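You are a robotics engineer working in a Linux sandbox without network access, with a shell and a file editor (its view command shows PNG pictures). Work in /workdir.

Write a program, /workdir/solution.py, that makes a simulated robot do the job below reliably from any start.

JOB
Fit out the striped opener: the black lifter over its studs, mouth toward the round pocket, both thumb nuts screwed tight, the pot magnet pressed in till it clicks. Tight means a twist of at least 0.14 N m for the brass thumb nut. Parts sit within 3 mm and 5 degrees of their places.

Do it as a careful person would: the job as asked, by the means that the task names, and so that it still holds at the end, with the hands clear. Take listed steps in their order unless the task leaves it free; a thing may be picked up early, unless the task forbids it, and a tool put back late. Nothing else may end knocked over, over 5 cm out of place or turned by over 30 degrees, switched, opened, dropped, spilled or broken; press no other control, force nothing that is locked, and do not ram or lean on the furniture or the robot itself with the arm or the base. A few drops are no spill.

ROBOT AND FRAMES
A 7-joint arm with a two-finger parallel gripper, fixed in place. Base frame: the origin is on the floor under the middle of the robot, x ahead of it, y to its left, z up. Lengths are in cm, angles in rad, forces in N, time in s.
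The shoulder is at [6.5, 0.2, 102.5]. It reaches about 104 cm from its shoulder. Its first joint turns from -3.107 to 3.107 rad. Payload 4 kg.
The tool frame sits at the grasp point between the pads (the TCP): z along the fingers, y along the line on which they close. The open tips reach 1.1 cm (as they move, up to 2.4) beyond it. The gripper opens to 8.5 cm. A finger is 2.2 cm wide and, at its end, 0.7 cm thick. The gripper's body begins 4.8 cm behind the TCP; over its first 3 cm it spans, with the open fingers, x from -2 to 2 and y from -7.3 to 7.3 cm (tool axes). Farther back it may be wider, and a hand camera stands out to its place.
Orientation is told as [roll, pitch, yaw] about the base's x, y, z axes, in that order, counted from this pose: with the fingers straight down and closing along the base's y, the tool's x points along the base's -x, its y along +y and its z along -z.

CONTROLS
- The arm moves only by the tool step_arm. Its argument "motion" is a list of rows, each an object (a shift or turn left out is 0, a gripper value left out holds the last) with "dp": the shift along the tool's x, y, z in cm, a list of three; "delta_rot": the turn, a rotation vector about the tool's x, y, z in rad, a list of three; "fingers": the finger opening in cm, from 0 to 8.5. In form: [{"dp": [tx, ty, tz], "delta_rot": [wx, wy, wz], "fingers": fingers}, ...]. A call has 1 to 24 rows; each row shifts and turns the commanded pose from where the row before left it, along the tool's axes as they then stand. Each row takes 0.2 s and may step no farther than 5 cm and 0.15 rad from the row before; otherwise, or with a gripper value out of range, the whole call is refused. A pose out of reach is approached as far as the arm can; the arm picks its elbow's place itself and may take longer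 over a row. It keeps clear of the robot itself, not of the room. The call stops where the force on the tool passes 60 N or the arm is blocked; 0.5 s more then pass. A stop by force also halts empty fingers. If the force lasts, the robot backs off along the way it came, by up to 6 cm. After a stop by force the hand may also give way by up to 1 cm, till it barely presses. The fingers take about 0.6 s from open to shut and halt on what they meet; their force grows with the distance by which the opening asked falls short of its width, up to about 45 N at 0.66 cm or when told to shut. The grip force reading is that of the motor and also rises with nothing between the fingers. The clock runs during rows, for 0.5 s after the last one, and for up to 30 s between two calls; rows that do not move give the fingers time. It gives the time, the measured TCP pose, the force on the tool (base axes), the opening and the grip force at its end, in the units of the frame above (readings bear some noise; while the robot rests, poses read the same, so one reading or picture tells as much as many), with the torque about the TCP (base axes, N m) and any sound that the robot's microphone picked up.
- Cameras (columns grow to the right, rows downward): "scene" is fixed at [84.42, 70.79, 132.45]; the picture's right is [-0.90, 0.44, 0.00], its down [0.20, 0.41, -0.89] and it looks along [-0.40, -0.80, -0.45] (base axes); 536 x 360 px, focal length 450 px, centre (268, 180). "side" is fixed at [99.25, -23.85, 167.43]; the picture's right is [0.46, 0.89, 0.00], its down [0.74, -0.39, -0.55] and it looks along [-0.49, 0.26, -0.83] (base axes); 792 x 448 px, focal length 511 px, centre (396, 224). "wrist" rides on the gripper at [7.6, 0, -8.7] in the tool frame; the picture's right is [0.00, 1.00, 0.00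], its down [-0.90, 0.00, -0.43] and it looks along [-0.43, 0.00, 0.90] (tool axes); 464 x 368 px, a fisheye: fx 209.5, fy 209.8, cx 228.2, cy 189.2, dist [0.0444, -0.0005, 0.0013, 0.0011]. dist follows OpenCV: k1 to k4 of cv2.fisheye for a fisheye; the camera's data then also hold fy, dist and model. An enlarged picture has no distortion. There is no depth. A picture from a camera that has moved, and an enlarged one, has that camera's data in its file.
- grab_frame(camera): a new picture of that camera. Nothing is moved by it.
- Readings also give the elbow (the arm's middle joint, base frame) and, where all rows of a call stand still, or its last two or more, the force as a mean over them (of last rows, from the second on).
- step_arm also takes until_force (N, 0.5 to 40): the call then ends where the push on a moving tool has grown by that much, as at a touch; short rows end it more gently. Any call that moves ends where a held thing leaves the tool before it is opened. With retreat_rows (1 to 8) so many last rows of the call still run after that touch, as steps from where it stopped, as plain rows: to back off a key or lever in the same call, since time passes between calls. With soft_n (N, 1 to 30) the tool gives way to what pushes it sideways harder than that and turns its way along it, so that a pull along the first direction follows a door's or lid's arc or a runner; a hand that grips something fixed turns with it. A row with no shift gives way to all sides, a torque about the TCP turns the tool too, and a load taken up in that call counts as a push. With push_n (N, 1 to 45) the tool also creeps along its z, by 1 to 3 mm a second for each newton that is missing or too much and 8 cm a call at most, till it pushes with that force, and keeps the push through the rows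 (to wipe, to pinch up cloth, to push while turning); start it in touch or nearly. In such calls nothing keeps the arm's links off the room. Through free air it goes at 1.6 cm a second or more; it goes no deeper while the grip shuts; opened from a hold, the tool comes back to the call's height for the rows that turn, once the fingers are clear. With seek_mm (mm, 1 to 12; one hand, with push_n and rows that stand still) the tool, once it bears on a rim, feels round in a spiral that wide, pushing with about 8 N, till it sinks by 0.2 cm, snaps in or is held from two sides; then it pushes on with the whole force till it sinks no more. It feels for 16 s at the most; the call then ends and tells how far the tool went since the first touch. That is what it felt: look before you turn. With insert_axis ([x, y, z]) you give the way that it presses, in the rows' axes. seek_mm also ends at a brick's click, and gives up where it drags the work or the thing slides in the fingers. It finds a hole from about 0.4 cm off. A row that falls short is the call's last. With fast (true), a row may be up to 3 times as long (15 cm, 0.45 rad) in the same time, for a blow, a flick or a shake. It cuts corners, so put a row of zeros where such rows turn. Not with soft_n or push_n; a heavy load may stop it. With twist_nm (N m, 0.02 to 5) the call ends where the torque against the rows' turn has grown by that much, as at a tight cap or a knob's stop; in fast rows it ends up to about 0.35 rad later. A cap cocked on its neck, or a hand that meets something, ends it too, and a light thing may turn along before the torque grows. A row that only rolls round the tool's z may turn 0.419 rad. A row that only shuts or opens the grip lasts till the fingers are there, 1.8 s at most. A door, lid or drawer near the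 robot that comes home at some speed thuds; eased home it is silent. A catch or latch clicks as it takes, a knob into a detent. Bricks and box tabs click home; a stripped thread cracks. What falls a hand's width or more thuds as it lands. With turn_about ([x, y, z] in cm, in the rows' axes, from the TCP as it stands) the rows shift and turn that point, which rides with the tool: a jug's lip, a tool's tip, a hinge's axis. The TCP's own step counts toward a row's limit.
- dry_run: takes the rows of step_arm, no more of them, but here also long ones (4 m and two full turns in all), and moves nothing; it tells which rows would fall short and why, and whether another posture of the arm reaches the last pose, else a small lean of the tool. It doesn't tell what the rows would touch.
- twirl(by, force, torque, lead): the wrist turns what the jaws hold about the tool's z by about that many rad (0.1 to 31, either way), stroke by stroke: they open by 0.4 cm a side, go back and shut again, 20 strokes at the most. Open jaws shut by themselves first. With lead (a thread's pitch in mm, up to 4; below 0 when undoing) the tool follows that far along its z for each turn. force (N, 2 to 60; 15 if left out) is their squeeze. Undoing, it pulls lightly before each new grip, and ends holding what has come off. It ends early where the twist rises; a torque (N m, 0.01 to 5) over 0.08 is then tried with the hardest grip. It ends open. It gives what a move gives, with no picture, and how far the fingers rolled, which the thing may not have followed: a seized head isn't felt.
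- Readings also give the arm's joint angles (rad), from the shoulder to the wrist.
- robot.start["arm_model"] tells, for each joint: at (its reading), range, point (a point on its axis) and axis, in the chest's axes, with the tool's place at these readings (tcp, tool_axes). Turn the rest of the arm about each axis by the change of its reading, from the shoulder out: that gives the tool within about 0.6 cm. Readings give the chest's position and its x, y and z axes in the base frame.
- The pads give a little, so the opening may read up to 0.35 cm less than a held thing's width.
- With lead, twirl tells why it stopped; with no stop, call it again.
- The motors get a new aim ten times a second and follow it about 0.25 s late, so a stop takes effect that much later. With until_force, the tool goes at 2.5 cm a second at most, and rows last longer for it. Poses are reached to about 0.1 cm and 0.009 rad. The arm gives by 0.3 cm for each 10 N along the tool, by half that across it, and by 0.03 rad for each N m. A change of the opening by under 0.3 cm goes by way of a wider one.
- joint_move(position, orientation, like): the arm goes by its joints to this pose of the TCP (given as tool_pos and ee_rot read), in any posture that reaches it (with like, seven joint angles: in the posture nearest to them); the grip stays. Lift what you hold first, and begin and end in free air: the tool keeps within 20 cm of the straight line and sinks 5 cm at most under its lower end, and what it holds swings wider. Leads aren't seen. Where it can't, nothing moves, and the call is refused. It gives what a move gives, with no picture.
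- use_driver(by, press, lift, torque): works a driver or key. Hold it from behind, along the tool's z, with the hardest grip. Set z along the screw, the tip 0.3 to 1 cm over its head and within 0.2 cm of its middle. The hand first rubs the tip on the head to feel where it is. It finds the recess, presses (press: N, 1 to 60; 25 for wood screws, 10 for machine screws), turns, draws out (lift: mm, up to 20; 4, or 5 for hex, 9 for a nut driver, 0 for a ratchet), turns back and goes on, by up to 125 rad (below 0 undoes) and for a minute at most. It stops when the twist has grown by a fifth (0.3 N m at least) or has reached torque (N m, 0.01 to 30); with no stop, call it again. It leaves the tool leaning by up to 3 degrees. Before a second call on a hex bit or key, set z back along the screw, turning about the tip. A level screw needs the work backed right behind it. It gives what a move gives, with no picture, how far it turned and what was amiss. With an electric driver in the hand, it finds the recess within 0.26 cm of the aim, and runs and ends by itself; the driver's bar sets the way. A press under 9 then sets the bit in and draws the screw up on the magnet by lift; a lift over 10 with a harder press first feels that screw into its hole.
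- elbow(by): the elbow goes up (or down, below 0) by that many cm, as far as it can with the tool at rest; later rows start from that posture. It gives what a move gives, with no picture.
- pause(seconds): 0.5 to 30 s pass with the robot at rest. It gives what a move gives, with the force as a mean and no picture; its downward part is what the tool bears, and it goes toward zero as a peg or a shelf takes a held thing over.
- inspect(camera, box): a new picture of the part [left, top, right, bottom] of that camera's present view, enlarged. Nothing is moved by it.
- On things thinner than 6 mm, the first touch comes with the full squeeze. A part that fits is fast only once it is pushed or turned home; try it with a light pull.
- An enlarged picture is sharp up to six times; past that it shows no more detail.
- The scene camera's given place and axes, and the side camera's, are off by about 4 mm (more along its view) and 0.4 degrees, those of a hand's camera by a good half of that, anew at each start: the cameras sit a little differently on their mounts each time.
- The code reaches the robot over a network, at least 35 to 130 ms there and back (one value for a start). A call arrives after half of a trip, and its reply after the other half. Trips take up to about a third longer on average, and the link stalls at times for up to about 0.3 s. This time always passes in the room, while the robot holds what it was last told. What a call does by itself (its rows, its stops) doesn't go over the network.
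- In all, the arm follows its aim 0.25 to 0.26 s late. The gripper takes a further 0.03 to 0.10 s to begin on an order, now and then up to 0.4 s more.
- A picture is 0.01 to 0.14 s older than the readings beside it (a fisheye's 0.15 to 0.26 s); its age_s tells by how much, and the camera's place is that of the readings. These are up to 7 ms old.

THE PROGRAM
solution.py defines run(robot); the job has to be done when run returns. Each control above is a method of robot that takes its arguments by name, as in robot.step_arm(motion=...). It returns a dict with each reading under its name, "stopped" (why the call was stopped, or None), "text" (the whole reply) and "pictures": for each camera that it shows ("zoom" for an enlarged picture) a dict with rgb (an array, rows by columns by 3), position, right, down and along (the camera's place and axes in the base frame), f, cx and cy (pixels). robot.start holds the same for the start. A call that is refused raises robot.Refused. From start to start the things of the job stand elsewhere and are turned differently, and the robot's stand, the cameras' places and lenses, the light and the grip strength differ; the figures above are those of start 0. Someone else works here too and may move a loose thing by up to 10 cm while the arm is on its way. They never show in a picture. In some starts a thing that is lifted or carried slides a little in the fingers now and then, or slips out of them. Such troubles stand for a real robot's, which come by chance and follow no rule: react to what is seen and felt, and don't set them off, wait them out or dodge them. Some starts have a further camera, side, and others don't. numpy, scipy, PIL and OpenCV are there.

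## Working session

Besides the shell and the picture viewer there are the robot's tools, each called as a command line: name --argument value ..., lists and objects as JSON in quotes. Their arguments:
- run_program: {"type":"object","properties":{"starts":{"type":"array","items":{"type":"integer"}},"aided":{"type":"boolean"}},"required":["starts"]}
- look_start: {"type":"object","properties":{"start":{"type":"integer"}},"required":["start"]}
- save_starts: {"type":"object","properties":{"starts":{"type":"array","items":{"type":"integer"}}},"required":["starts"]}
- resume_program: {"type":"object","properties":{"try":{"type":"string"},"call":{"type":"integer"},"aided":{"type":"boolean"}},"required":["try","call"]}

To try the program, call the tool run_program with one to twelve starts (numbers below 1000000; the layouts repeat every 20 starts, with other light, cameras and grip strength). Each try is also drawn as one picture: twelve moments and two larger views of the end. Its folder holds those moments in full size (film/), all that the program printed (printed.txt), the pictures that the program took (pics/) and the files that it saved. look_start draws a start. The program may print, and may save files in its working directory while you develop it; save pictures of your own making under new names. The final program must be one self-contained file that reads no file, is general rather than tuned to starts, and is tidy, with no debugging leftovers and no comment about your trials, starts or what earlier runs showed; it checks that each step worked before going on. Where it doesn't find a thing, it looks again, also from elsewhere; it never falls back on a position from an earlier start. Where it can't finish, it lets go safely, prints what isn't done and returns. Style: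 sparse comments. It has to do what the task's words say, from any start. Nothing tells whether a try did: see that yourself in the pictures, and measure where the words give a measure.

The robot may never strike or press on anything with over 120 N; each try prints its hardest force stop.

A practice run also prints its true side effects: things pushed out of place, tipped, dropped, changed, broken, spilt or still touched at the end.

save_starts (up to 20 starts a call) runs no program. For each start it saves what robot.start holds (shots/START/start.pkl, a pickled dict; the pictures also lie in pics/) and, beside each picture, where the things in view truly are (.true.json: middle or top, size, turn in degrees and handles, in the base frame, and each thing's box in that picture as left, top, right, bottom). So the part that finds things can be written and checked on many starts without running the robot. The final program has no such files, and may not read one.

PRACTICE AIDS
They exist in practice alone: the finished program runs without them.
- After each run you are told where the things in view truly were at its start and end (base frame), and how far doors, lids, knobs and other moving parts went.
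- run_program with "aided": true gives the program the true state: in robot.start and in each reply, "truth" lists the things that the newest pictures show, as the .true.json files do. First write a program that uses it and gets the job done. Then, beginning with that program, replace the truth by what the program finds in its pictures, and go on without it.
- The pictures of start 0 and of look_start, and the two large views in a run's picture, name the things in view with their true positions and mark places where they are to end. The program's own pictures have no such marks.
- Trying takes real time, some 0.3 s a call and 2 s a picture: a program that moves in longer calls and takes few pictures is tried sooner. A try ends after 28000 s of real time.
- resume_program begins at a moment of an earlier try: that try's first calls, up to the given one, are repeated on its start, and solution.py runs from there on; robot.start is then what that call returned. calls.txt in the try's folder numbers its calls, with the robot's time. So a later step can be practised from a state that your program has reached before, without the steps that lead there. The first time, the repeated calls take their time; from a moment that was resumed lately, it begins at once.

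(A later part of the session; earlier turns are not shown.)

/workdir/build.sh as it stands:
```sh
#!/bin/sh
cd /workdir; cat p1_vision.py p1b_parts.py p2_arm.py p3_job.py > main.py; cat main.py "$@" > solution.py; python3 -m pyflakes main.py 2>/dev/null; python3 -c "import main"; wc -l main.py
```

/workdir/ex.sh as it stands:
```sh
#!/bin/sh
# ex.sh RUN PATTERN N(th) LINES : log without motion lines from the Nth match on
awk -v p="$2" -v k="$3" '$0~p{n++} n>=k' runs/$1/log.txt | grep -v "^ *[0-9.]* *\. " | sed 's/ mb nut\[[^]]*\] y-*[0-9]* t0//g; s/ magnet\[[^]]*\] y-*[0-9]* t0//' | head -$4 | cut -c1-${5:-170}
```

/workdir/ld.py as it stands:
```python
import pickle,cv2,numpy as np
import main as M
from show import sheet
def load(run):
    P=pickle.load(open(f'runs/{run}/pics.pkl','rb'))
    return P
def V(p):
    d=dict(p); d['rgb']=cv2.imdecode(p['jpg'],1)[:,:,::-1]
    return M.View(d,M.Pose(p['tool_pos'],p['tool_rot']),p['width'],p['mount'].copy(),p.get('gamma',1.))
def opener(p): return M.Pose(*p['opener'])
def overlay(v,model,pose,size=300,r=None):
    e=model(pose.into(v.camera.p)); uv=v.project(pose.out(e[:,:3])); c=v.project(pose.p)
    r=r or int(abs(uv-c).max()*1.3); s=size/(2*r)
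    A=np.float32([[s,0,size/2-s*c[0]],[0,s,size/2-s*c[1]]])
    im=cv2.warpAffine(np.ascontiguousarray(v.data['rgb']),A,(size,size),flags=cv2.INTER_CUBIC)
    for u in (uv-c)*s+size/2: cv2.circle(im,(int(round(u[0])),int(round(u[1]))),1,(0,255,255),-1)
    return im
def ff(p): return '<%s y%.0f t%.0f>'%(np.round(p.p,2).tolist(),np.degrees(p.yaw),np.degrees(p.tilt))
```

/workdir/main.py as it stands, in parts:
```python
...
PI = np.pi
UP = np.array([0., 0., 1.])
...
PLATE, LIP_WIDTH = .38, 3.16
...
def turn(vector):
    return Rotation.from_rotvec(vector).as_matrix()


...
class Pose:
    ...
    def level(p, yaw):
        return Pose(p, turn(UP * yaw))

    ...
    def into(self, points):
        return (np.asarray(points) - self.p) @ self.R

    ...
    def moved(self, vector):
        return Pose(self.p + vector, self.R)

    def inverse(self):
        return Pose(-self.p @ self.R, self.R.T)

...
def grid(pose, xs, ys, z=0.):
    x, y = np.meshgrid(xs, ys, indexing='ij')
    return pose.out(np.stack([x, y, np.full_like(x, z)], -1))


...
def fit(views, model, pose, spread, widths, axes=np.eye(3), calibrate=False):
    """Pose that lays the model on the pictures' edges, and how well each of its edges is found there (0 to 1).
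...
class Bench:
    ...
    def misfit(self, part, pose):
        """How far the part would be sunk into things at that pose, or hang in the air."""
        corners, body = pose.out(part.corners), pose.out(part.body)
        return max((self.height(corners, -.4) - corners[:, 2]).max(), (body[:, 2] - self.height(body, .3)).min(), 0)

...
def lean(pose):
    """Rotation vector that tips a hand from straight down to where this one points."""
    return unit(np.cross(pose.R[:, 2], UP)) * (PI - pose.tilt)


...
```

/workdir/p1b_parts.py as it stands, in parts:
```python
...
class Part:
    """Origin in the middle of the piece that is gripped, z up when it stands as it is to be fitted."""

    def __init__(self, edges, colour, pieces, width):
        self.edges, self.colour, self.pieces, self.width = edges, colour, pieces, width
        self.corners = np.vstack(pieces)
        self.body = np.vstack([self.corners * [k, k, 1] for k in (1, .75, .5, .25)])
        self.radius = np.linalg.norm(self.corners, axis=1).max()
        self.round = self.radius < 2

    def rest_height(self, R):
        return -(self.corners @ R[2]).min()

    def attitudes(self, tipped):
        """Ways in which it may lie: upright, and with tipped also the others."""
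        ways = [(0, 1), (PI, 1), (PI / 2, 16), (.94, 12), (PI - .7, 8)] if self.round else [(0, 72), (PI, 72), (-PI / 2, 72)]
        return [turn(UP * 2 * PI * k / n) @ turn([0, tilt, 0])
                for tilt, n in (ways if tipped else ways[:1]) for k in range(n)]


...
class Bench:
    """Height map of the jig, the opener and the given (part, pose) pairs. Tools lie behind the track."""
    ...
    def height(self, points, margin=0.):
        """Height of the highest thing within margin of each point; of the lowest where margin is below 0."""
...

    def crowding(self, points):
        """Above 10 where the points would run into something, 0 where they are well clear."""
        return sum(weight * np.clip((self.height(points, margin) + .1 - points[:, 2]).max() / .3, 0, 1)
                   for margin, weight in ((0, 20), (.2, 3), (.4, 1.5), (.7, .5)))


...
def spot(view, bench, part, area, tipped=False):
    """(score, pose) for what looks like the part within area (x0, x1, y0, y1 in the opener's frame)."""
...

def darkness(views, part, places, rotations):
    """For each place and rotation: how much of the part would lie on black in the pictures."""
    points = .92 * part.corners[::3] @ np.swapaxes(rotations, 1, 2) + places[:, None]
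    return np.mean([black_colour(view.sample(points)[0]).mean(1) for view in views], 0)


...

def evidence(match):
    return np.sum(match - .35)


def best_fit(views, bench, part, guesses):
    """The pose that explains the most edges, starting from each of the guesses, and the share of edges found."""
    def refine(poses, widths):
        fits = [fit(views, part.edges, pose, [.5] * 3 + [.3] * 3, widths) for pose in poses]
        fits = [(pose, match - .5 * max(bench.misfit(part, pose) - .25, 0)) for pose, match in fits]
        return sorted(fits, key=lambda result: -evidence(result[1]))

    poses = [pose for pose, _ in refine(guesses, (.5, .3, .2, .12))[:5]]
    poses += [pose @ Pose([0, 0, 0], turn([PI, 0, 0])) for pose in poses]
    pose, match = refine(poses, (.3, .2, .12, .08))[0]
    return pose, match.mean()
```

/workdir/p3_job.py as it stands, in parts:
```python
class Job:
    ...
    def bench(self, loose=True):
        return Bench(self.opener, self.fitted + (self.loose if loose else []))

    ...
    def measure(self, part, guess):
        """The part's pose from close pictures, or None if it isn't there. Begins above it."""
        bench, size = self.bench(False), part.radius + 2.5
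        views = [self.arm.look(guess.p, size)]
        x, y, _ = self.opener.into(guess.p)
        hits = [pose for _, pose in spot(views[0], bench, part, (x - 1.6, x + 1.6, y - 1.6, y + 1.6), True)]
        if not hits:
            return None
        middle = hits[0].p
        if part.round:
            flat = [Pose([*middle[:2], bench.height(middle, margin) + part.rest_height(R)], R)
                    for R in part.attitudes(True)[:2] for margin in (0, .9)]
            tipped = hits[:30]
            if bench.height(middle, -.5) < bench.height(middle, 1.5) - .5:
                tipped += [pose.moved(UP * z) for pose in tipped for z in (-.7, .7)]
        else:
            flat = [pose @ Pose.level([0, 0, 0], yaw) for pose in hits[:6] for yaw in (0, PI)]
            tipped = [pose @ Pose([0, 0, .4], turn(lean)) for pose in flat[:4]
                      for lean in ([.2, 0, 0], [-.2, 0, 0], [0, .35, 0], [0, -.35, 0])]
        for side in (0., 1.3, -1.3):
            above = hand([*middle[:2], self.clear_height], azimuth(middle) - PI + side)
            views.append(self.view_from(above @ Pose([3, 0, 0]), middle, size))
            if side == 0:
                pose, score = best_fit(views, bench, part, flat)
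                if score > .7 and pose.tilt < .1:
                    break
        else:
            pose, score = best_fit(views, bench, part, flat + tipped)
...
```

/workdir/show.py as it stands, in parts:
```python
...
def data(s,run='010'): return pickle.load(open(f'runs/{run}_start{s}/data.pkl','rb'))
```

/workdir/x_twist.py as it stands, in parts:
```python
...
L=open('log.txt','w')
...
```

```bash
cd /workdir; cat show.py; cat > t30.py <<'E'
from ld import *
ims=[]
for run,i in (('024_start66',26),('024_start67',22),('018_start48',27),('018_start52',65),('018_start40',28)):
    P=load(run)
    for k in range(4):
        ims.append(cv2.resize(np.ascontiguousarray(V(P[i+k]).data['rgb']),(300,300)))
im=np.vstack([np.hstack(ims[k:k+4]) for k in range(0,len(ims),4)])
cv2.imwrite('pics/lean.png',im[:,:,::-1])
E
python3 t30.py
```

```text
import pickle,cv2,numpy as np
def sheet(ims,out,cols,w,labels=None):
    T=[]
    for i,im in enumerate(ims):
        t=np.zeros((w,w,3),np.uint8); s=w/max(im.shape[:2]); r=cv2.resize(im,None,fx=s,fy=s,interpolation=cv2.INTER_AREA if s<1 else cv2.INTER_LINEAR)[:w,:w]; t[:r.shape[0],:r.shape[1]]=r
        if labels: cv2.putText(t,str(labels[i]),(2,12),0,0.4,(0,255,0),1)
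        T.append(t)
    while len(T)%cols: T.append(np.zeros((w,w,3),np.uint8))
    cv2.imwrite(out,np.vstack([np.hstack(T[i:i+cols]) for i in range(0,len(T),cols)])[:,:,::-1])
def data(s,run='010'): return pickle.load(open(f'runs/{run}_start{s}/data.pkl','rb'))
```

View /workdir/pics/lean.png

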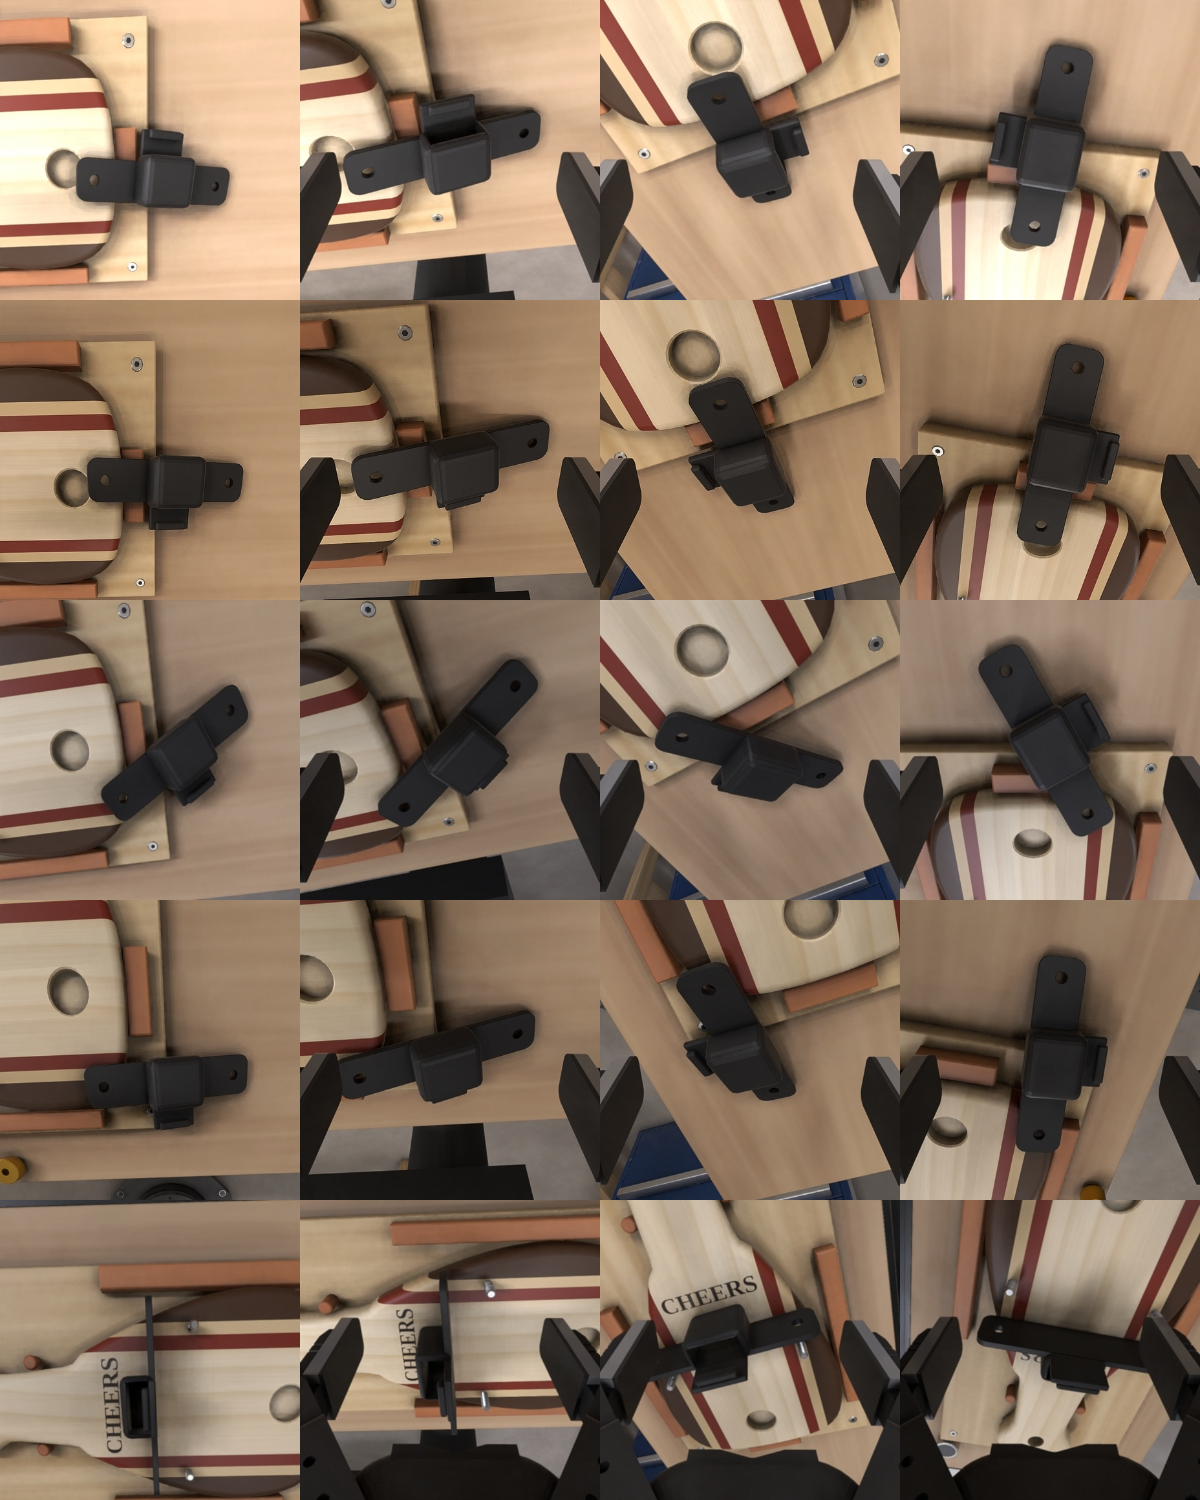

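```bash
cd /workdir; python3 - <<'E'
import re
s=open('p1b_parts.py').read()
a=s.index('def darkness('); b=s.index('def evidence(')
s=s[:a]+s[b:]
s=s.replace('''    def crowding(self, points):''','''    def rested(self, part, pose):
        """The pose, leaned and lowered till the part lies as low as it can."""
        angles = np.linspace(-.48, .48, 17)
        rotations = turn(grid(Pose([0, 0, 0]), angles, angles).reshape(-1, 3)) @ pose.R
        body = part.body @ np.swapaxes(rotations, 1, 2) + pose.p
        lift = (self.height(body) - body[..., 2]).max(1)
        return Pose(pose.p + UP * lift.min(), rotations[lift.argmin()])

    def crowding(self, points):''')
open('p1b_parts.py','w').write(s)
s=open('p3_job.py').read()
old=s[s.index("        if part.round:\n            flat = [Pose([*middle"):s.index("        for side in (0., 1.3, -1.3):")]
s=s.replace(old,"        flat, tipped = guesses(bench, part, hits)\n")
open('p3_job.py','w').write(s)
s=open('p1b_parts.py').read()
s=s.replace('def evidence(','''def guesses(bench, part, hits):
    """Poses to start a fit from: lying flat, and tipped or leaning on something."""
    if part.round:
        middle = hits[0].p
        flat = [Pose([*middle[:2], bench.height(middle, margin) + part.rest_height(R)], R)
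                for R in part.attitudes(True)[:2] for margin in (0, .9)]
        uneven = bench.height(middle, -.5) < bench.height(middle, 1.5) - .5
        return flat, [pose.moved(UP * z) for pose in hits[:30] for z in ((0, -.7, .7) if uneven else (0,))]
    flat = [pose @ Pose.level([0, 0, 0], yaw) for pose in hits[:6] for yaw in (0, PI)]
    tipped = [pose @ Pose([0, 0, .4], turn(lean)) for pose in flat[:4]
              for lean in ([.2, 0, 0], [-.2, 0, 0], [0, .35, 0], [0, -.35, 0])]
    return flat, tipped + [bench.rested(part, pose @ Pose([x, y, 0]))
                           for pose in flat[:6] for x in (-.6, .6) for y in (-2, -1, 0, 1, 2)]


def evidence(''')
s=s.replace("def best_fit(views, bench, part, guesses):","def best_fit(views, bench, part, starts):").replace("starting from each of the guesses","from any of these starts").replace("refine(guesses, (.5","refine(starts, (.5")
open('p1b_parts.py','w').write(s)
E
./build.sh dev.py
cat > t31.py <<'E'
from ld import *
import time,sys
C=[l.strip().split('|') for l in open('cases.txt')]; cache={}
C=[c for c in C if c[2]=='near' and int(c[6])>3]+[c for c in C if c[2]=='far']
C=C[int(sys.argv[1])::2]
for run,i,kind,g,tr,y,t,old in C:
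    if run not in cache: cache={run:load(run)}
    P=cache[run]; i=int(i); vs=[V(P[i+k]) for k in range(4)]; op=opener(P[i]); b=M.Bench(op); t0=time.time()
    x,yy,_=op.into(np.array(eval('['+g+']')))
    H=M.spot(vs[0],b,M.LIFTER,(x-1.6,x+1.6,yy-1.6,yy+1.6),True); hits=[p for _,p in H]
    if not hits: print(run[4:],i,kind,'nohits'); continue
    f,tp=M.guesses(b,M.LIFTER,hits)
    p,s=M.best_fit(vs,b,M.LIFTER,f+tp)
    print(run[4:],i,kind,tr,y,t,'old',old[:4]=='None' and 'None' or 'ok','h%.2f'%H[0][0],'->',ff(p),'s%.2f %.0fs'%(s,time.time()-t0),flush=True)
E
export OMP_NUM_THREADS=1 OPENBLAS_NUM_THREADS=1; (python3 t31.py 0 > /tmp/a0 2>&1 &  python3 t31.py 1 > /tmp/a1 2>&1; wait); cat /tmp/a0 /tmp/a1 | sort -k3,3 -k1,1
```

```text
1167 main.py
start256 110 far [57.8, -15.8, 84.1] -83 180 old None h0.32 -> <[62.62, 33.48, 84.74] y0 t80> s0.40 9s
start256 178 far [57.8, -15.8, 84.1] -83 180 old None h0.40 -> <[62.85, -2.64, 84.37] y-27 t76> s0.28 8s
start256 19 far [57.8, -15.8, 84.1] -83 180 old None h0.72 -> <[63.8, -21.41, 83.6] y-0 t124> s0.44 9s
start256 192 far [57.8, -15.8, 84.1] -83 180 old None h0.26 -> <[63.73, 20.1, 84.44] y158 t102> s0.36 4s
start256 25 far [57.8, -15.8, 84.1] -83 180 old ok h0.73 -> <[63.78, -14.3, 83.66] y-1 t121> s0.46 10s
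start256 32 far [57.8, -15.8, 84.1] -83 180 old None h0.76 -> <[63.84, -21.46, 83.65] y0 t125> s0.46 9s
start256 47 far [57.8, -15.8, 84.1] -83 180 old None h0.37 -> <[65.85, -31.32, 97.2] y-135 t111> s0.11 9s
start256 53 far [57.8, -15.8, 84.1] -83 180 old None h0.58 -> <[62.59, -5.24, 84.19] y1 t81> s0.33 10s
start40 35 far [64.7, -1.5, 88.6] -91 90 old None h0.38 -> <[78.66, -25.68, 84.04] y-4 t112> s0.34 8s
start42 116 far [44.3, 12.9, 88.6] -89 90 old None h0.38 -> <[58.77, -12.51, 83.61] y-0 t124> s0.45 8s
start56 19 far [58.2, -17.2, 84.1] -87 180 old None h0.67 -> <[63.78, -23.21, 83.61] y-0 t124> s0.43 9s
start56 38 far [58.2, -17.2, 84.1] -87 180 old None h0.55 -> <[62.35, -6.41, 84.27] y1 t71> s0.32 8s
start56 45 far [58.2, -17.2, 84.1] -87 180 old None h0.56 -> <[62.68, -15.35, 84.59] y0 t77> s0.30 9s
start56 52 far [58.2, -17.2, 84.1] -87 180 old None h0.39 -> <[62.58, 15.86, 84.26] y-18 t72> s0.30 9s
start61 124 far [54.7, -22.9, 84.1] 20 180 old None h0.37 -> <[62.98, 17.69, 84.62] y1 t67> s0.35 8s
start61 59 far [55.1, -23.1, 84.1] 10 180 old None h0.46 -> <[64.48, -21.66, 85.38] y-180 t79> s0.30 10s
start61 68 far [55.1, -23.1, 84.1] 10 180 old None h0.57 -> <[63.76, 27.74, 84.48] y93 t92> s0.32 8s
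start61 76 far [55.1, -23.1, 84.1] 10 180 old None h0.32 -> <[62.48, 16.59, 84.34] y1 t69> s0.39 8s
start61 81 far [55.1, -23.1, 84.1] 10 180 old None h0.46 -> <[55.13, 25.94, 84.54] y94 t87> s0.24 8s
start66 58 far [59.2, -9.0, 86.1] -5 19 old None h0.31 -> <[73.4, 5.01, 83.76] y180 t117> s0.39 8s
start67 124 far [53.9, -4.3, 86.0] 178 18 old None h0.29 -> <[69.46, 40.47, 84.77] y-179 t75> s0.41 4s
start67 132 far [53.9, -4.3, 86.0] 178 18 old None h0.26 -> <[68.96, 49.43, 84.8] y-180 t65> s0.42 9s
start67 161 far [53.9, -4.3, 86.0] 178 18 old None h0.38 -> <[67.01, 44.34, 84.66] y0 t66> s0.27 8s
start67 32 far [53.9, -4.3, 86.0] 178 18 old None h0.40 -> <[68.75, -12.88, 83.6] y-0 t83> s0.47 9s
start67 95 far [53.9, -4.3, 86.0] 178 18 old None h0.31 -> <[69.56, 27.74, 84.18] y167 t72> s0.28 8s
start23 28 near [49.1, -16.8, 84.7] -123 9 old ok h0.66 -> <[49.47, -16.06, 84.9] y-123 t10> s0.58 10s
start256 59 near [57.8, -15.8, 84.1] -83 180 old None h0.43 -> <[57.76, -14.86, 84.18] y-83 t180> s0.56 9s
start263 17 near [55.0, -15.7, 84.7] -99 12 old ok h0.66 -> <[55.16, -14.87, 84.92] y-99 t13> s0.59 10s
start263 25 near [55.0, -14.7, 85.2] -103 24 old ok h0.78 -> <[55.25, -13.96, 85.63] y-103 t24> s0.75 12s
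start40 28 near [64.7, -1.5, 88.6] -91 90 old None h0.71 -> <[64.67, -1.48, 87.72] y-151 t90> s0.66 12s
start42 16 near [44.3, 12.9, 88.6] -89 90 old None h0.71 -> <[44.28, 12.98, 87.77] y-94 t89> s0.63 13s
start48 27 near [47.7, -14.8, 85.8] -153 19 old None h0.61 -> <[48.43, -14.36, 85.97] y27 t19> s0.46 14s
start50 18 near [56.0, -9.1, 85.1] 160 9 old ok h0.77 -> <[56.85, -9.48, 85.17] y160 t9> s0.59 13s
start51 16 near [57.5, -12.1, 84.6] -69 10 old ok h0.70 -> <[57.26, -11.33, 84.75] y-69 t10> s0.62 11s
start52 16 near [46.4, -7.7, 84.7] 148 6 old ok h0.68 -> <[47.15, -8.23, 84.82] y148 t6> s0.58 13s
start52 23 near [48.1, -4.0, 85.9] -180 18 old ok h0.56 -> <[48.41, 1.65, 88.29] y128 t116> s0.13 14s
start52 29 near [48.1, -4.0, 85.8] -180 18 old ok h0.55 -> <[48.4, 1.61, 88.24] y127 t116> s0.13 15s
start52 35 near [48.0, -3.9, 85.9] 179 18 old ok h0.58 -> <[48.86, -3.99, 86.01] y179 t18> s0.53 14s
start52 47 near [48.1, -3.8, 85.9] -178 18 old ok h0.55 -> <[48.86, -3.44, 85.01] y4 t155> s0.23 14s
start52 53 near [48.0, -3.8, 85.9] -179 18 old ok h0.55 -> <[48.92, -3.84, 86.02] y-179 t18> s0.56 12s
start52 65 near [48.0, -3.6, 85.9] -179 18 old None h0.55 -> <[48.9, -3.68, 86.08] y-179 t19> s0.53 12s
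start56 115 near [55.7, -24.6, 84.1] -50 180 old ok h0.84 -> <[55.05, -23.82, 84.1] y-50 t180> s0.71 12s
start56 24 near [58.2, -17.2, 84.1] -87 180 old None h0.55 -> <[58.13, -16.25, 84.09] y-87 t180> s0.61 12s
start56 25 near [50.2, -2.4, 87.9] -90 18 old ok h0.60 -> <[50.19, -1.51, 88.26] y-90 t19> s0.52 13s
start56 78 near [53.6, -24.0, 84.1] -94 180 old ok h0.85 -> <[53.67, -23.02, 84.1] y-94 t180> s0.79 12s
start56 84 near [54.4, -23.6, 84.1] -76 180 old ok h0.82 -> <[54.14, -22.7, 84.08] y-76 t180> s0.71 12s
start56 90 near [53.8, -23.4, 84.1] -85 180 old ok h0.82 -> <[53.67, -22.39, 84.1] y-85 t179> s0.77 11s
start56 96 near [54.4, -22.9, 84.1] -68 180 old ok h0.80 -> <[54.05, -22.03, 84.1] y-68 t180> s0.72 11s
start61 141 near [54.5, -23.7, 84.1] 0 180 old ok h0.79 -> <[53.65, -23.72, 84.1] y-0 t179> s0.66 10s
start61 148 near [56.3, -21.8, 84.1] -21 180 old ok h0.83 -> <[55.47, -21.54, 84.06] y-22 t180> s0.69 11s
start61 17 near [46.2, -25.4, 84.1] 44 180 old None h0.92 -> <[45.57, -26.17, 84.09] y44 t178> s0.24 11s
start61 23 near [55.3, -21.7, 84.1] 36 180 old ok h0.84 -> <[54.58, -22.24, 84.1] y36 t180> s0.76 9s
start61 35 near [55.2, -21.7, 84.1] 36 180 old ok h0.83 -> <[54.53, -22.29, 84.09] y35 t180> s0.78 10s
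start61 41 near [55.2, -22.5, 84.1] 22 180 old ok h0.80 -> <[54.44, -22.89, 84.08] y22 t180> s0.73 9s
start61 53 near [55.1, -23.1, 84.1] 10 180 old None h0.80 -> <[54.24, -23.31, 84.1] y10 t180> s0.69 10s
start61 93 near [54.7, -22.9, 84.1] 20 180 old None h0.83 -> <[53.91, -23.21, 84.08] y19 t180> s0.72 11s
start66 26 near [59.2, -9.0, 86.1] -5 19 old None h0.74 -> <[58.17, -9.01, 86.14] y-5 t20> s0.58 12s
start67 22 near [53.9, -4.3, 86.0] 178 18 old None h0.71 -> <[54.84, -4.33, 86.04] y178 t19> s0.72 13s
start72 16 near [47.4, -11.2, 85.5] -90 90 old ok h0.80 -> <[47.39, -11.14, 84.64] y175 t90> s0.83 10s
start72 41 near [49.2, -5.2, 84.9] -124 12 old ok h0.72 -> <[49.7, -4.41, 85.05] y-124 t12> s0.71 14s
```

```bash
cd /workdir; cat > t32.py <<'E'
from ld import *
import sys
for run,i,g,true in (('018_start52',23,(49.08,-2.28,87.23),None),('018_start52',47,(49.08,-2.33,87.23),None),('018_start48',27,(47.46,-12.23,87.17),None)):
    P=load(run); vs=[V(P[i+k]) for k in range(4)]; op=opener(P[i]); b=M.Bench(op); L=M.LIFTER
    x,y,_=op.into(np.array(g))
    H=M.spot(vs[0],b,L,(x-1.6,x+1.6,y-1.6,y+1.6),True); print([('%.2f'%s,ff(p)) for s,p in H[:8]])
    f,tp=M.guesses(b,L,[p for _,p in H])
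    R=[]
    for st in f+tp:
        p,m=M.fit(vs,L.edges,st,[.5]*3+[.3]*3,(.5,.3,.2,.12)); R.append((m.mean(),b.misfit(L,p),len(m),ff(st),ff(p)))
    for r in sorted(R,reverse=True)[:6]: print('  %.2f mis%.2f n%d'%r[:3],*r[3:])
E
python3 t32.py
```

```text
[('0.56', '<[49.08, -3.48, 84.13] y-175 t180>'), ('0.55', '<[48.48, -0.68, 84.58] y-92 t90>'), ('0.55', '<[48.88, -3.48, 84.13] y-170 t180>'), ('0.54', '<[48.88, -0.68, 85.78] y-92 t90>'), ('0.54', '<[49.08, -3.28, 85.33] y-175 t0>'), ('0.54', '<[49.28, -0.68, 85.78] y-92 t90>'), ('0.53', '<[49.08, -3.48, 84.13] y-175 t0>'), ('0.53', '<[48.88, -3.28, 85.33] y-170 t0>')]
  0.42 mis0.72 n563 <[49.08, -3.48, 83.73] y-175 t169> <[49.17, -3.54, 84.26] y-180 t162>
  0.41 mis0.72 n503 <[49.08, -3.48, 83.73] y5 t169> <[49.18, -3.54, 84.27] y0 t162>
  0.27 mis0.81 n502 <[49.08, -3.28, 85.33] y-175 t0> <[49.05, -3.85, 85.41] y-178 t11>
  0.25 mis1.48 n541 <[49.08, -3.48, 84.13] y-175 t180> <[48.94, -3.51, 83.71] y-176 t167>
  0.25 mis1.59 n541 <[49.08, -3.48, 83.73] y-175 t160> <[48.94, -3.5, 83.62] y-177 t167>
  0.24 mis1.66 n573 <[49.08, -3.48, 83.73] y-175 t160> <[49.13, -3.49, 83.54] y-179 t169>
[('0.55', '<[48.88, -3.33, 84.13] y-170 t180>'), ('0.54', '<[49.28, -3.13, 85.33] y-175 t180>'), ('0.54', '<[48.88, -3.33, 85.33] y-170 t0>'), ('0.54', '<[48.88, -3.33, 85.33] y-170 t180>'), ('0.53', '<[48.88, -3.13, 85.33] y-175 t0>'), ('0.53', '<[48.88, -3.33, 84.13] y-170 t0>'), ('0.52', '<[48.88, -3.33, 84.13] y-175 t180>'), ('0.52', '<[49.08, -3.73, 84.13] y-175 t0>')]
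  0.43 mis0.69 n567 <[49.28, -3.13, 84.93] y-175 t169> <[49.12, -3.29, 84.3] y-179 t162>
  0.43 mis0.69 n567 <[48.88, -3.33, 83.73] y-170 t169> <[49.12, -3.29, 84.3] y-179 t162>
  0.42 mis0.69 n508 <[49.28, -3.13, 84.93] y5 t169> <[49.12, -3.29, 84.3] y1 t161>
  0.42 mis0.70 n564 <[48.88, -3.33, 84.13] y-170 t180> <[49.11, -3.28, 84.29] y-179 t162>
  0.31 mis0.95 n506 <[48.88, -3.33, 83.73] y10 t169> <[48.99, -3.26, 84.11] y3 t163>
  0.25 mis0.80 n503 <[48.88, -3.33, 85.33] y-170 t0> <[48.94, -3.58, 85.44] y-176 t10>
[('0.61', '<[48.26, -13.63, 84.07] y-145 t180>'), ('0.59', '<[48.26, -13.63, 84.07] y-150 t0>'), ('0.59', '<[47.86, -13.03, 85.27] y-145 t180>'), ('0.59', '<[47.46, -12.23, 84.52] y-89 t90>'), ('0.58', '<[46.66, -10.63, 84.52] y-89 t90>'), ('0.58', '<[46.86, -10.83, 85.72] y-89 t90>'), ('0.58', '<[47.66, -12.23, 85.72] y-89 t90>'), ('0.56', '<[48.46, -13.63, 84.07] y-150 t180>')]
  0.47 mis0.42 n567 <[48.26, -13.63, 83.67] y-145 t169> <[48.52, -13.76, 84.25] y-153 t161>
  0.47 mis0.42 n567 <[48.26, -13.63, 84.07] y-145 t180> <[48.52, -13.76, 84.25] y-153 t161>
  0.46 mis0.42 n534 <[48.26, -13.63, 83.67] y35 t169> <[48.52, -13.76, 84.25] y27 t161>
  0.45 mis0.00 n503 <[48.24, -14.8, 85.84] y26 t34> <[48.43, -14.36, 85.97] y27 t19>
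  0.34 mis0.00 n459 <[47.74, -13.93, 85.94] y-153 t26> <[48.14, -13.85, 86.15] y-153 t20>
  0.30 mis0.00 n506 <[47.74, -13.93, 85.94] y27 t26> <[48.13, -13.84, 86.15] y27 t20>
```

```bash
cd /workdir; python3 - <<'E'
s=open('p1b_parts.py').read()
s=s.replace('''    flat = [pose @ Pose.level([0, 0, 0], yaw) for pose in hits[:6] for yaw in (0, PI)]
    tipped = [pose @ Pose([0, 0, .4], turn(lean)) for pose in flat[:4]
              for lean in ([.2, 0, 0], [-.2, 0, 0], [0, .35, 0], [0, -.35, 0])]
    return flat, tipped + [bench.rested(part, pose @ Pose([x, y, 0]))
                           for pose in flat[:6] for x in (-.6, .6) for y in (-2, -1, 0, 1, 2)]
''','''    ways = [[pose for pose in hits if round(pose.R[2, 2]) == up][:2] for up in (1, 0, -1)]
    flat = [pose @ Pose.level([0, 0, 0], yaw) for poses in ways for pose in poses for yaw in (0, PI)]
    tipped = [pose @ Pose([0, 0, .4], turn(lean)) for pose in flat[::2]
              for lean in ([.2, 0, 0], [-.2, 0, 0], [0, .35, 0], [0, -.35, 0])]
    return flat, tipped + [bench.rested(part, pose @ Pose([0, 0, 0]).moved([x, y, 0]))
                           for pose in flat[::2] for x in (-.5, .5) for y in np.linspace(-1.8, 1.8, 7)]
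'''.replace("Pose([0, 0, 0]).moved([x, y, 0])","Pose([x, y, 0])"))
s=s.replace('''    poses += [pose @ Pose([0, 0, 0], turn([PI, 0, 0])) for pose in poses]
''','''    poses += [pose @ twin for pose in poses for twin in part.twins]
''')
s=s.replace('''        self.round = self.radius < 2
''','''        self.round = self.radius < 2
        pivot = Pose(UP * (0 if self.round else PLATE / 2 - 1.1))
        self.twins = [pivot @ Pose([0, 0, 0], turn(PI * axis)) @ pivot.inverse()
                      for axis in np.eye(3)[:1 if self.round else 3]]
''')
s=s.replace('''    """Origin in the middle of the piece that is gripped, z up when it stands as it is to be fitted."""''','''    """Origin in the middle of the piece that is gripped, z up when it stands as it is to be fitted.

    twins are the half turns that leave its outline nearly the same."""''')
open('p1b_parts.py','w').write(s)
E
./build.sh dev.py
export OMP_NUM_THREADS=1 OPENBLAS_NUM_THREADS=1; (python3 t31.py 0 > /tmp/a0 2>&1 &  python3 t31.py 1 > /tmp/a1 2>&1; wait); cat /tmp/a0 /tmp/a1 | sort -k3,3 -k1,1 | awk '{ if ($3=="far") print $1,$2,$3,$(NF-3),$(NF-2),$(NF-1); else print }' | sed 's/old [A-Za-z]* //; s/start//'
```

```text
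1173 main.py
256 110 far y0 t80> s0.40
256 178 far y-12 t66> s0.26
256 19 far y0 t125> s0.44
256 192 far y-179 t115> s0.34
256 25 far y-1 t121> s0.47
256 32 far y0 t125> s0.46
256 47 far y93 t25> s0.20
256 53 far y1 t81> s0.33
40 35 far y-0 t112> s0.34
42 116 far y-177 t98> s0.37
56 19 far y-0 t124> s0.43
56 38 far y0 t109> s0.38
56 45 far y-179 t27> s0.24
56 52 far y121 t87> s0.25
61 124 far y1 t110> s0.41
61 59 far y-3 t69> s0.23
61 68 far y94 t88> s0.36
61 76 far y1 t111> s0.45
61 81 far y95 t88> s0.26
66 58 far y-0 t110> s0.38
67 124 far y180 t54> s0.45
67 132 far y-180 t65> s0.42
67 161 far y-179 t71> s0.36
67 32 far y13 t60> s0.25
67 95 far y-0 t58> s0.33
23 28 near [49.1, -16.8, 84.7] -123 9 h0.66 -> <[49.47, -16.06, 84.9] y-123 t10> s0.58 12s
256 59 near [57.8, -15.8, 84.1] -83 180 h0.43 -> <[57.76, -14.86, 84.18] y-83 t180> s0.56 14s
263 17 near [55.0, -15.7, 84.7] -99 12 h0.66 -> <[55.16, -14.87, 84.92] y-99 t13> s0.59 14s
263 25 near [55.0, -14.7, 85.2] -103 24 h0.78 -> <[55.25, -13.96, 85.63] y-103 t24> s0.75 14s
40 28 near [64.7, -1.5, 88.6] -91 90 h0.71 -> <[64.67, -1.48, 87.72] y-155 t90> s0.66 18s
42 16 near [44.3, 12.9, 88.6] -89 90 h0.71 -> <[44.28, 12.98, 87.77] y-94 t89> s0.63 35s
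48 27 near [47.7, -14.8, 85.8] -153 19 h0.61 -> <[48.43, -14.36, 85.97] y-153 t19> s0.57 34s
50 18 near [56.0, -9.1, 85.1] 160 9 h0.77 -> <[56.85, -9.48, 85.18] y160 t9> s0.59 14s
51 16 near [57.5, -12.1, 84.6] -69 10 h0.70 -> <[57.26, -11.33, 84.75] y-69 t10> s0.62 14s
52 16 near [46.4, -7.7, 84.7] 148 6 h0.68 -> <[47.15, -8.23, 84.82] y148 t6> s0.58 13s
52 23 near [48.1, -4.0, 85.9] -180 18 h0.56 -> <[49.0, -4.08, 86.0] y-180 t18> s0.54 15s
52 29 near [48.1, -4.0, 85.8] -180 18 h0.55 -> <[48.99, -4.07, 86.01] y-180 t18> s0.54 12s
52 35 near [48.0, -3.9, 85.9] 179 18 h0.58 -> <[48.86, -3.99, 86.01] y179 t18> s0.53 13s
52 47 near [48.1, -3.8, 85.9] -178 18 h0.55 -> <[48.94, -3.83, 86.03] y-179 t18> s0.55 12s
52 53 near [48.0, -3.8, 85.9] -179 18 h0.55 -> <[48.92, -3.84, 86.02] y-179 t18> s0.56 12s
52 65 near [48.0, -3.6, 85.9] -179 18 h0.55 -> <[48.9, -3.68, 86.08] y-179 t19> s0.53 14s
56 115 near [55.7, -24.6, 84.1] -50 180 h0.84 -> <[55.05, -23.82, 84.1] y-50 t180> s0.71 13s
56 24 near [58.2, -17.2, 84.1] -87 180 h0.55 -> <[58.13, -16.25, 84.09] y-87 t180> s0.61 13s
56 25 near [50.2, -2.4, 87.9] -90 18 h0.60 -> <[50.19, -1.52, 88.26] y-90 t19> s0.52 13s
56 78 near [53.6, -24.0, 84.1] -94 180 h0.85 -> <[53.67, -23.02, 84.1] y-94 t180> s0.79 14s
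56 84 near [54.4, -23.6, 84.1] -76 180 h0.82 -> <[54.14, -22.7, 84.08] y-76 t180> s0.71 14s
56 90 near [53.8, -23.4, 84.1] -85 180 h0.82 -> <[53.67, -22.39, 84.1] y-85 t179> s0.77 15s
56 96 near [54.4, -22.9, 84.1] -68 180 h0.80 -> <[54.05, -22.03, 84.1] y-68 t180> s0.72 13s
61 141 near [54.5, -23.7, 84.1] 0 180 h0.79 -> <[53.65, -23.72, 84.1] y-0 t179> s0.66 17s
61 148 near [56.3, -21.8, 84.1] -21 180 h0.83 -> <[55.47, -21.54, 84.06] y-22 t180> s0.69 17s
61 17 near [46.2, -25.4, 84.1] 44 180 h0.92 -> <[45.57, -26.17, 84.08] y44 t178> s0.24 14s
61 23 near [55.3, -21.7, 84.1] 36 180 h0.84 -> <[54.58, -22.24, 84.1] y36 t180> s0.76 15s
61 35 near [55.2, -21.7, 84.1] 36 180 h0.83 -> <[54.53, -22.29, 84.09] y35 t180> s0.78 15s
61 41 near [55.2, -22.5, 84.1] 22 180 h0.80 -> <[54.44, -22.89, 84.08] y22 t180> s0.73 15s
61 53 near [55.1, -23.1, 84.1] 10 180 h0.80 -> <[54.24, -23.31, 84.1] y10 t180> s0.69 14s
61 93 near [54.7, -22.9, 84.1] 20 180 h0.83 -> <[53.91, -23.21, 84.08] y19 t180> s0.72 17s
66 26 near [59.2, -9.0, 86.1] -5 19 h0.74 -> <[58.17, -9.01, 86.14] y-5 t20> s0.58 18s
67 22 near [53.9, -4.3, 86.0] 178 18 h0.71 -> <[54.84, -4.33, 86.04] y178 t19> s0.72 18s
72 16 near [47.4, -11.2, 85.5] -90 90 h0.80 -> <[47.39, -11.14, 84.64] y175 t90> s0.83 16s
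72 41 near [49.2, -5.2, 84.9] -124 12 h0.72 -> <[49.7, -4.41, 85.04] y-124 t12> s0.71 18s
```

```bash
cd /workdir; ./ex.sh 024_start61 "pic V17" 1 8 150; grep -h "Could not" runs/024_start61/printed.txt runs/024_start56/printed.txt | uniq -c; grep -n "> pick\|> set_down\|< pick\|< set_down\|> fit_lifter" runs/024_start56/log.txt | cut -c1-190 | head -30
```

```text
 131.5       pic V17 lifter[46.2, -25.4, 84.1] y44 t180
 136.0       pic V18 lifter[55.2, -21.7, 84.1] y36 t180
 136.0       < best_fit [<[45.58, -26.17, 84.08] y43.7 t177.9>, 0.475]
 141.0       pic V19 lifter[55.3, -21.7, 84.1] y36 t180
 146.6       pic V20 lifter[55.3, -21.7, 84.1] y36 t180
 146.6       < best_fit [<[45.56, -26.19, 84.09] y43.7 t176.5>, 0.236]
 146.6     < measure None
 155.8       pic V21 lifter[55.3, -21.7, 84.1] y36 t180
      8 Could not yet put the lifter over the studs: the grip missed.
      7 Could not yet put the lifter over the studs: the hand does not get to its place.
      1 Could not yet put the lifter over the studs: it has moved.
      4 Could not yet put the lifter over the studs: the grip missed.
      1 Could not yet put the lifter over the studs: something is in the way of the fingers.
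      1 Could not yet put the lifter over the studs: it slipped out.
      1 Could not yet put the lifter over the studs: the grip missed.
      1 Could not yet put the lifter over the studs: the hand does not get to its place.
      2 Could not yet put the lifter over the studs: the grip missed.
      3 Could not yet put the lifter over the studs: the hand does not get to its place.
      1 Could not yet put the lifter over the studs: the grip missed.
62: 103.2 > pick  lifter <[57.93, -18.52, 84.12] y-113.3 t0.0> <[58.43, -17.37, 86.3] y66.7 t150.0> 3.800 5.100
76: 124.7 < pick None
77: 124.7 > set_down  [[-0.5, 0.0, -0.87], [0.0, 1.0, 0.0], [0.87, 0.0, -0.5]]
83: 139.1 < set_down [57.97, -18.52, 86.45]
87: 147.4 > fit_lifter  [57.97, -18.52, 86.45]
256: 439.9     > pick  lifter <[58.14, -16.22, 84.12] y93.1 t178.4> <[57.9, -11.98, 86.47] y-87.2 t120.0> 3.160 4.460
263: 457.2 > fit_lifter  [58.14, -16.22, 84.12]
284: 480.7     > pick  lifter <[53.67, -23.02, 84.1] y-93.9 t179.6> <[53.4, -26.88, 87.59] y-93.8 t150.0> 3.160 4.460
296: 502.5 > fit_lifter  [53.67, -23.02, 84.1]
314: 520.9     > pick  lifter <[54.14, -22.7, 84.1] y-76.2 t179.4> <[55.06, -26.47, 87.59] y-76.2 t150.0> 3.160 4.460
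327: 543.0 > fit_lifter  [54.14, -22.7, 84.1]
345: 561.6     > pick  lifter <[53.68, -22.46, 84.15] y-85.4 t175.6> <[53.95, -26.16, 87.67] y-85.1 t150.0> 3.160 4.460
357: 583.1 > fit_lifter  [53.68, -22.46, 84.15]
375: 602.0     > pick  lifter <[54.05, -22.03, 84.11] y111.8 t179.6> <[52.44, -18.03, 86.06] y-68.6 t120.0> 3.160 4.460
395: 633.1 > fit_lifter  [54.05, -22.03, 84.11]
413: 651.1     > pick  lifter <[54.04, -22.06, 84.12] y111.8 t178.8> <[52.42, -18.04, 86.04] y-68.6 t120.0> 3.160 4.460
422: 670.8 > fit_lifter  [54.04, -22.06, 84.12]
440: 688.5     > pick  lifter <[54.03, -22.04, 84.08] y-68.2 t179.4> <[55.46, -25.65, 87.58] y-68.0 t150.0> 3.160 4.460
453: 703.6     < pick None
454: 703.6     > set_down  [[-0.5, 0.0, -0.87], [0.0, 1.0, 0.0], [0.87, 0.0, -0.5]]
459: 712.4 > fit_lifter  [55.91, -23.52, 92.04]
477: 730.5     > pick  lifter <[55.06, -23.84, 84.11] y130.0 t179.2> <[52.28, -20.53, 86.05] y-50.3 t120.0> 3.160 4.460
490: 756.2 > fit_lifter  [55.06, -23.84, 84.11]
508: 774.1     > pick  lifter <[55.05, -23.81, 84.1] y-49.9 t178.9> <[57.54, -26.78, 86.46] y-49.9 t150.0> 3.160 4.460
516: 790.0 > fit_lifter  [57.46, -26.7, 89.36]
537: 811.0     > pick  lifter <[55.07, -23.84, 84.12] y130.0 t179.2> <[52.28, -20.54, 86.06] y-50.3 t120.0> 3.160 4.460
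550: 837.4 > fit_lifter  [55.07, -23.84, 84.12]
568: 854.8     > pick  lifter <[55.07, -23.83, 84.1] y130.0 t178.8> <[52.28, -20.52, 86.02] y-50.3 t120.0> 3.160 4.460
581: 879.3 > fit_lifter  [55.07, -23.83, 84.1]
599: 895.9     > pick  lifter <[55.08, -23.82, 84.1] y-50.0 t179.0> <[57.54, -26.77, 86.54] y-49.9 t150.0> 3.160 4.460
```

```bash
cd /workdir; grep -n "> pick\|> set_down\|< set_down\|> fit_magnet\|< measure\|FORCED" runs/024_start40/log.txt | awk '/fit_magnet/{f=1} f' | cut -c1-175 | head -60
```

```text
495: 521.7 > fit_magnet  None
514: 542.1     < measure <[72.81, 16.65, 83.62] y5.0 t4.6>
516: 542.1   > pick  pot magnet <[72.81, 16.65, 83.62] y5.0 t4.6> <[72.68, 16.67, 85.87] y80.2 t176.5> 2.450 3.750
529: 555.1     FORCED DROP pot magnet 15
536: 565.6 > fit_magnet  [66.74, 0.6, 94.94]
555: 584.1     < measure None
572: 611.0     < measure <[69.66, 2.85, 85.51] y115.5 t90.0>
575: 611.0     > pick  pot magnet <[69.66, 2.85, 85.51] y115.5 t90.0> <[69.94, 2.98, 87.16] y25.1 t180.0> 2.450 3.050
592: 629.4     > set_down  [[-1.0, 0.0, 0.0], [0.0, 1.0, 0.0], [0.0, 0.0, -1.0]]
597: 640.2     < set_down [72.68, 20.52, 84.3]
616: 660.2     < measure <[72.72, 20.43, 84.25] y13.4 t90.2>
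619: 660.2     > pick  pot magnet <[72.72, 20.43, 84.25] y13.4 t90.2> <[72.72, 20.43, 85.92] y15.7 t179.8> 1.200 2.500
630: 672.6     > set_down  [[-1.0, 0.0, 0.0], [0.0, 1.0, 0.0], [0.0, 0.0, -1.0]]
635: 680.0     < set_down [72.73, 20.59, 85.34]
654: 697.2     < measure <[72.73, 20.48, 84.25] y-146.7 t91.6>
657: 697.2     > pick  pot magnet <[72.73, 20.48, 84.25] y-146.7 t91.6> <[72.72, 20.53, 85.92] y16.0 t178.4> 1.200 2.500
669: 710.6     > set_down  [[-1.0, 0.0, 0.0], [0.0, 1.0, 0.0], [0.0, 0.0, -1.0]]
674: 718.5     < set_down [72.79, 20.57, 84.23]
693: 736.0     < measure <[72.74, 20.45, 84.24] y-5.9 t90.8>
696: 736.0     > pick  pot magnet <[72.74, 20.45, 84.24] y-5.9 t90.8> <[72.73, 20.47, 85.91] y15.8 t179.2> 1.200 2.500
708: 748.8     > set_down  [[-1.0, 0.0, 0.0], [0.0, 1.0, 0.0], [0.0, 0.0, -1.0]]
713: 757.1     < set_down [72.95, 20.57, 84.22]
732: 774.5     < measure <[72.86, 20.5, 84.28] y13.1 t90.3>
735: 774.5     > pick  pot magnet <[72.86, 20.5, 84.28] y13.1 t90.3> <[72.86, 20.51, 85.95] y15.4 t179.7> 1.200 2.500
746: 786.7     > set_down  [[-1.0, 0.0, 0.0], [0.0, 1.0, 0.0], [0.0, 0.0, -1.0]]
751: 794.2     < set_down [73.15, 20.49, 85.67]
770: 811.8     < measure <[73.1, 20.38, 84.25] y-158.8 t90.9>
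773: 811.8     > pick  pot magnet <[73.1, 20.38, 84.25] y-158.8 t90.9> <[73.1, 20.4, 85.92] y15.1 t179.1> 1.200 2.500
785: 824.6     > set_down  [[-1.0, 0.0, 0.0], [0.0, 1.0, 0.0], [0.0, 0.0, -1.0]]
790: 832.9     < set_down [73.23, 20.55, 84.27]
798: 839.1 > fit_magnet  [73.23, 20.55, 84.27]
813: 852.8     < measure <[73.2, 20.51, 84.22] y11.0 t90.2>
816: 852.8     > pick  pot magnet <[73.2, 20.51, 84.22] y11.0 t90.2> <[72.91, 20.44, 85.89] y15.3 t179.8> 1.200 2.500
831: 868.0     > set_down  [[-1.0, 0.0, 0.0], [0.0, 1.0, 0.0], [0.0, 0.0, -1.0]]
836: 876.7     < set_down [73.21, 20.4, 84.2]
855: 894.2     < measure <[73.22, 20.39, 84.28] y6.9 t91.3>
858: 894.2     > pick  pot magnet <[73.22, 20.39, 84.28] y6.9 t91.3> <[72.92, 20.34, 85.95] y16.0 t178.7> 1.200 2.500
869: 906.5     > set_down  [[-1.0, 0.0, 0.0], [0.0, 1.0, 0.0], [0.0, 0.0, -1.0]]
874: 914.7     < set_down [73.2, 20.42, 84.25]
893: 931.9     < measure <[73.17, 20.35, 84.24] y-158.2 t90.9>
896: 931.9     > pick  pot magnet <[73.17, 20.35, 84.24] y-158.2 t90.9> <[73.17, 20.37, 85.9] y15.7 t179.1> 1.200 2.500
908: 944.6     > set_down  [[-1.0, 0.0, 0.0], [0.0, 1.0, 0.0], [0.0, 0.0, -1.0]]
913: 953.0     < set_down [73.26, 20.41, 84.25]
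933: 971.2     < measure <[73.2, 20.33, 84.28] y-156.8 t91.3>
936: 971.2     > pick  pot magnet <[73.2, 20.33, 84.28] y-156.8 t91.3> <[72.9, 20.28, 85.95] y15.9 t178.7> 1.200 2.500
947: 983.7     > set_down  [[-1.0, 0.0, 0.0], [0.0, 1.0, 0.0], [0.0, 0.0, -1.0]]
952: 991.2     < set_down [73.43, 20.4, 84.28]
971:1008.8     < measure <[73.37, 20.35, 84.29] y-163.5 t90.4>
974:1008.8     > pick  pot magnet <[73.37, 20.35, 84.29] y-163.5 t90.4> <[73.07, 20.28, 85.95] y15.1 t179.6> 1.200 2.500
986:1021.0     > set_down  [[-1.0, 0.0, 0.0], [0.0, 1.0, 0.0], [0.0, 0.0, -1.0]]
991:1029.3     < set_down [73.42, 20.32, 84.3]
1011:1047.8     < measure <[73.33, 20.3, 84.23] y-164.3 t90.2>
1014:1047.8     > pick  pot magnet <[73.33, 20.3, 84.23] y-164.3 t90.2> <[73.04, 20.23, 85.9] y15.3 t179.8> 1.200 2.500
1027:1060.4     > set_down  [[-1.0, 0.0, 0.0], [0.0, 1.0, 0.0], [0.0, 0.0, -1.0]]
1032:1069.1     < set_down [73.51, 20.29, 84.23]
1040:1075.6 > fit_magnet  [73.51, 20.29, 84.23]
1055:1088.9     < measure <[73.46, 20.28, 84.26] y-155.8 t91.3>
1058:1088.9     > pick  pot magnet <[73.46, 20.28, 84.26] y-155.8 t91.3> <[73.17, 20.23, 85.93] y15.5 t178.7> 1.200 2.500
1073:1103.9     > set_down  [[-1.0, 0.0, 0.0], [0.0, 1.0, 0.0], [0.0, 0.0, -1.0]]
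1078:1112.0     < set_down [73.64, 20.44, 84.25]
```

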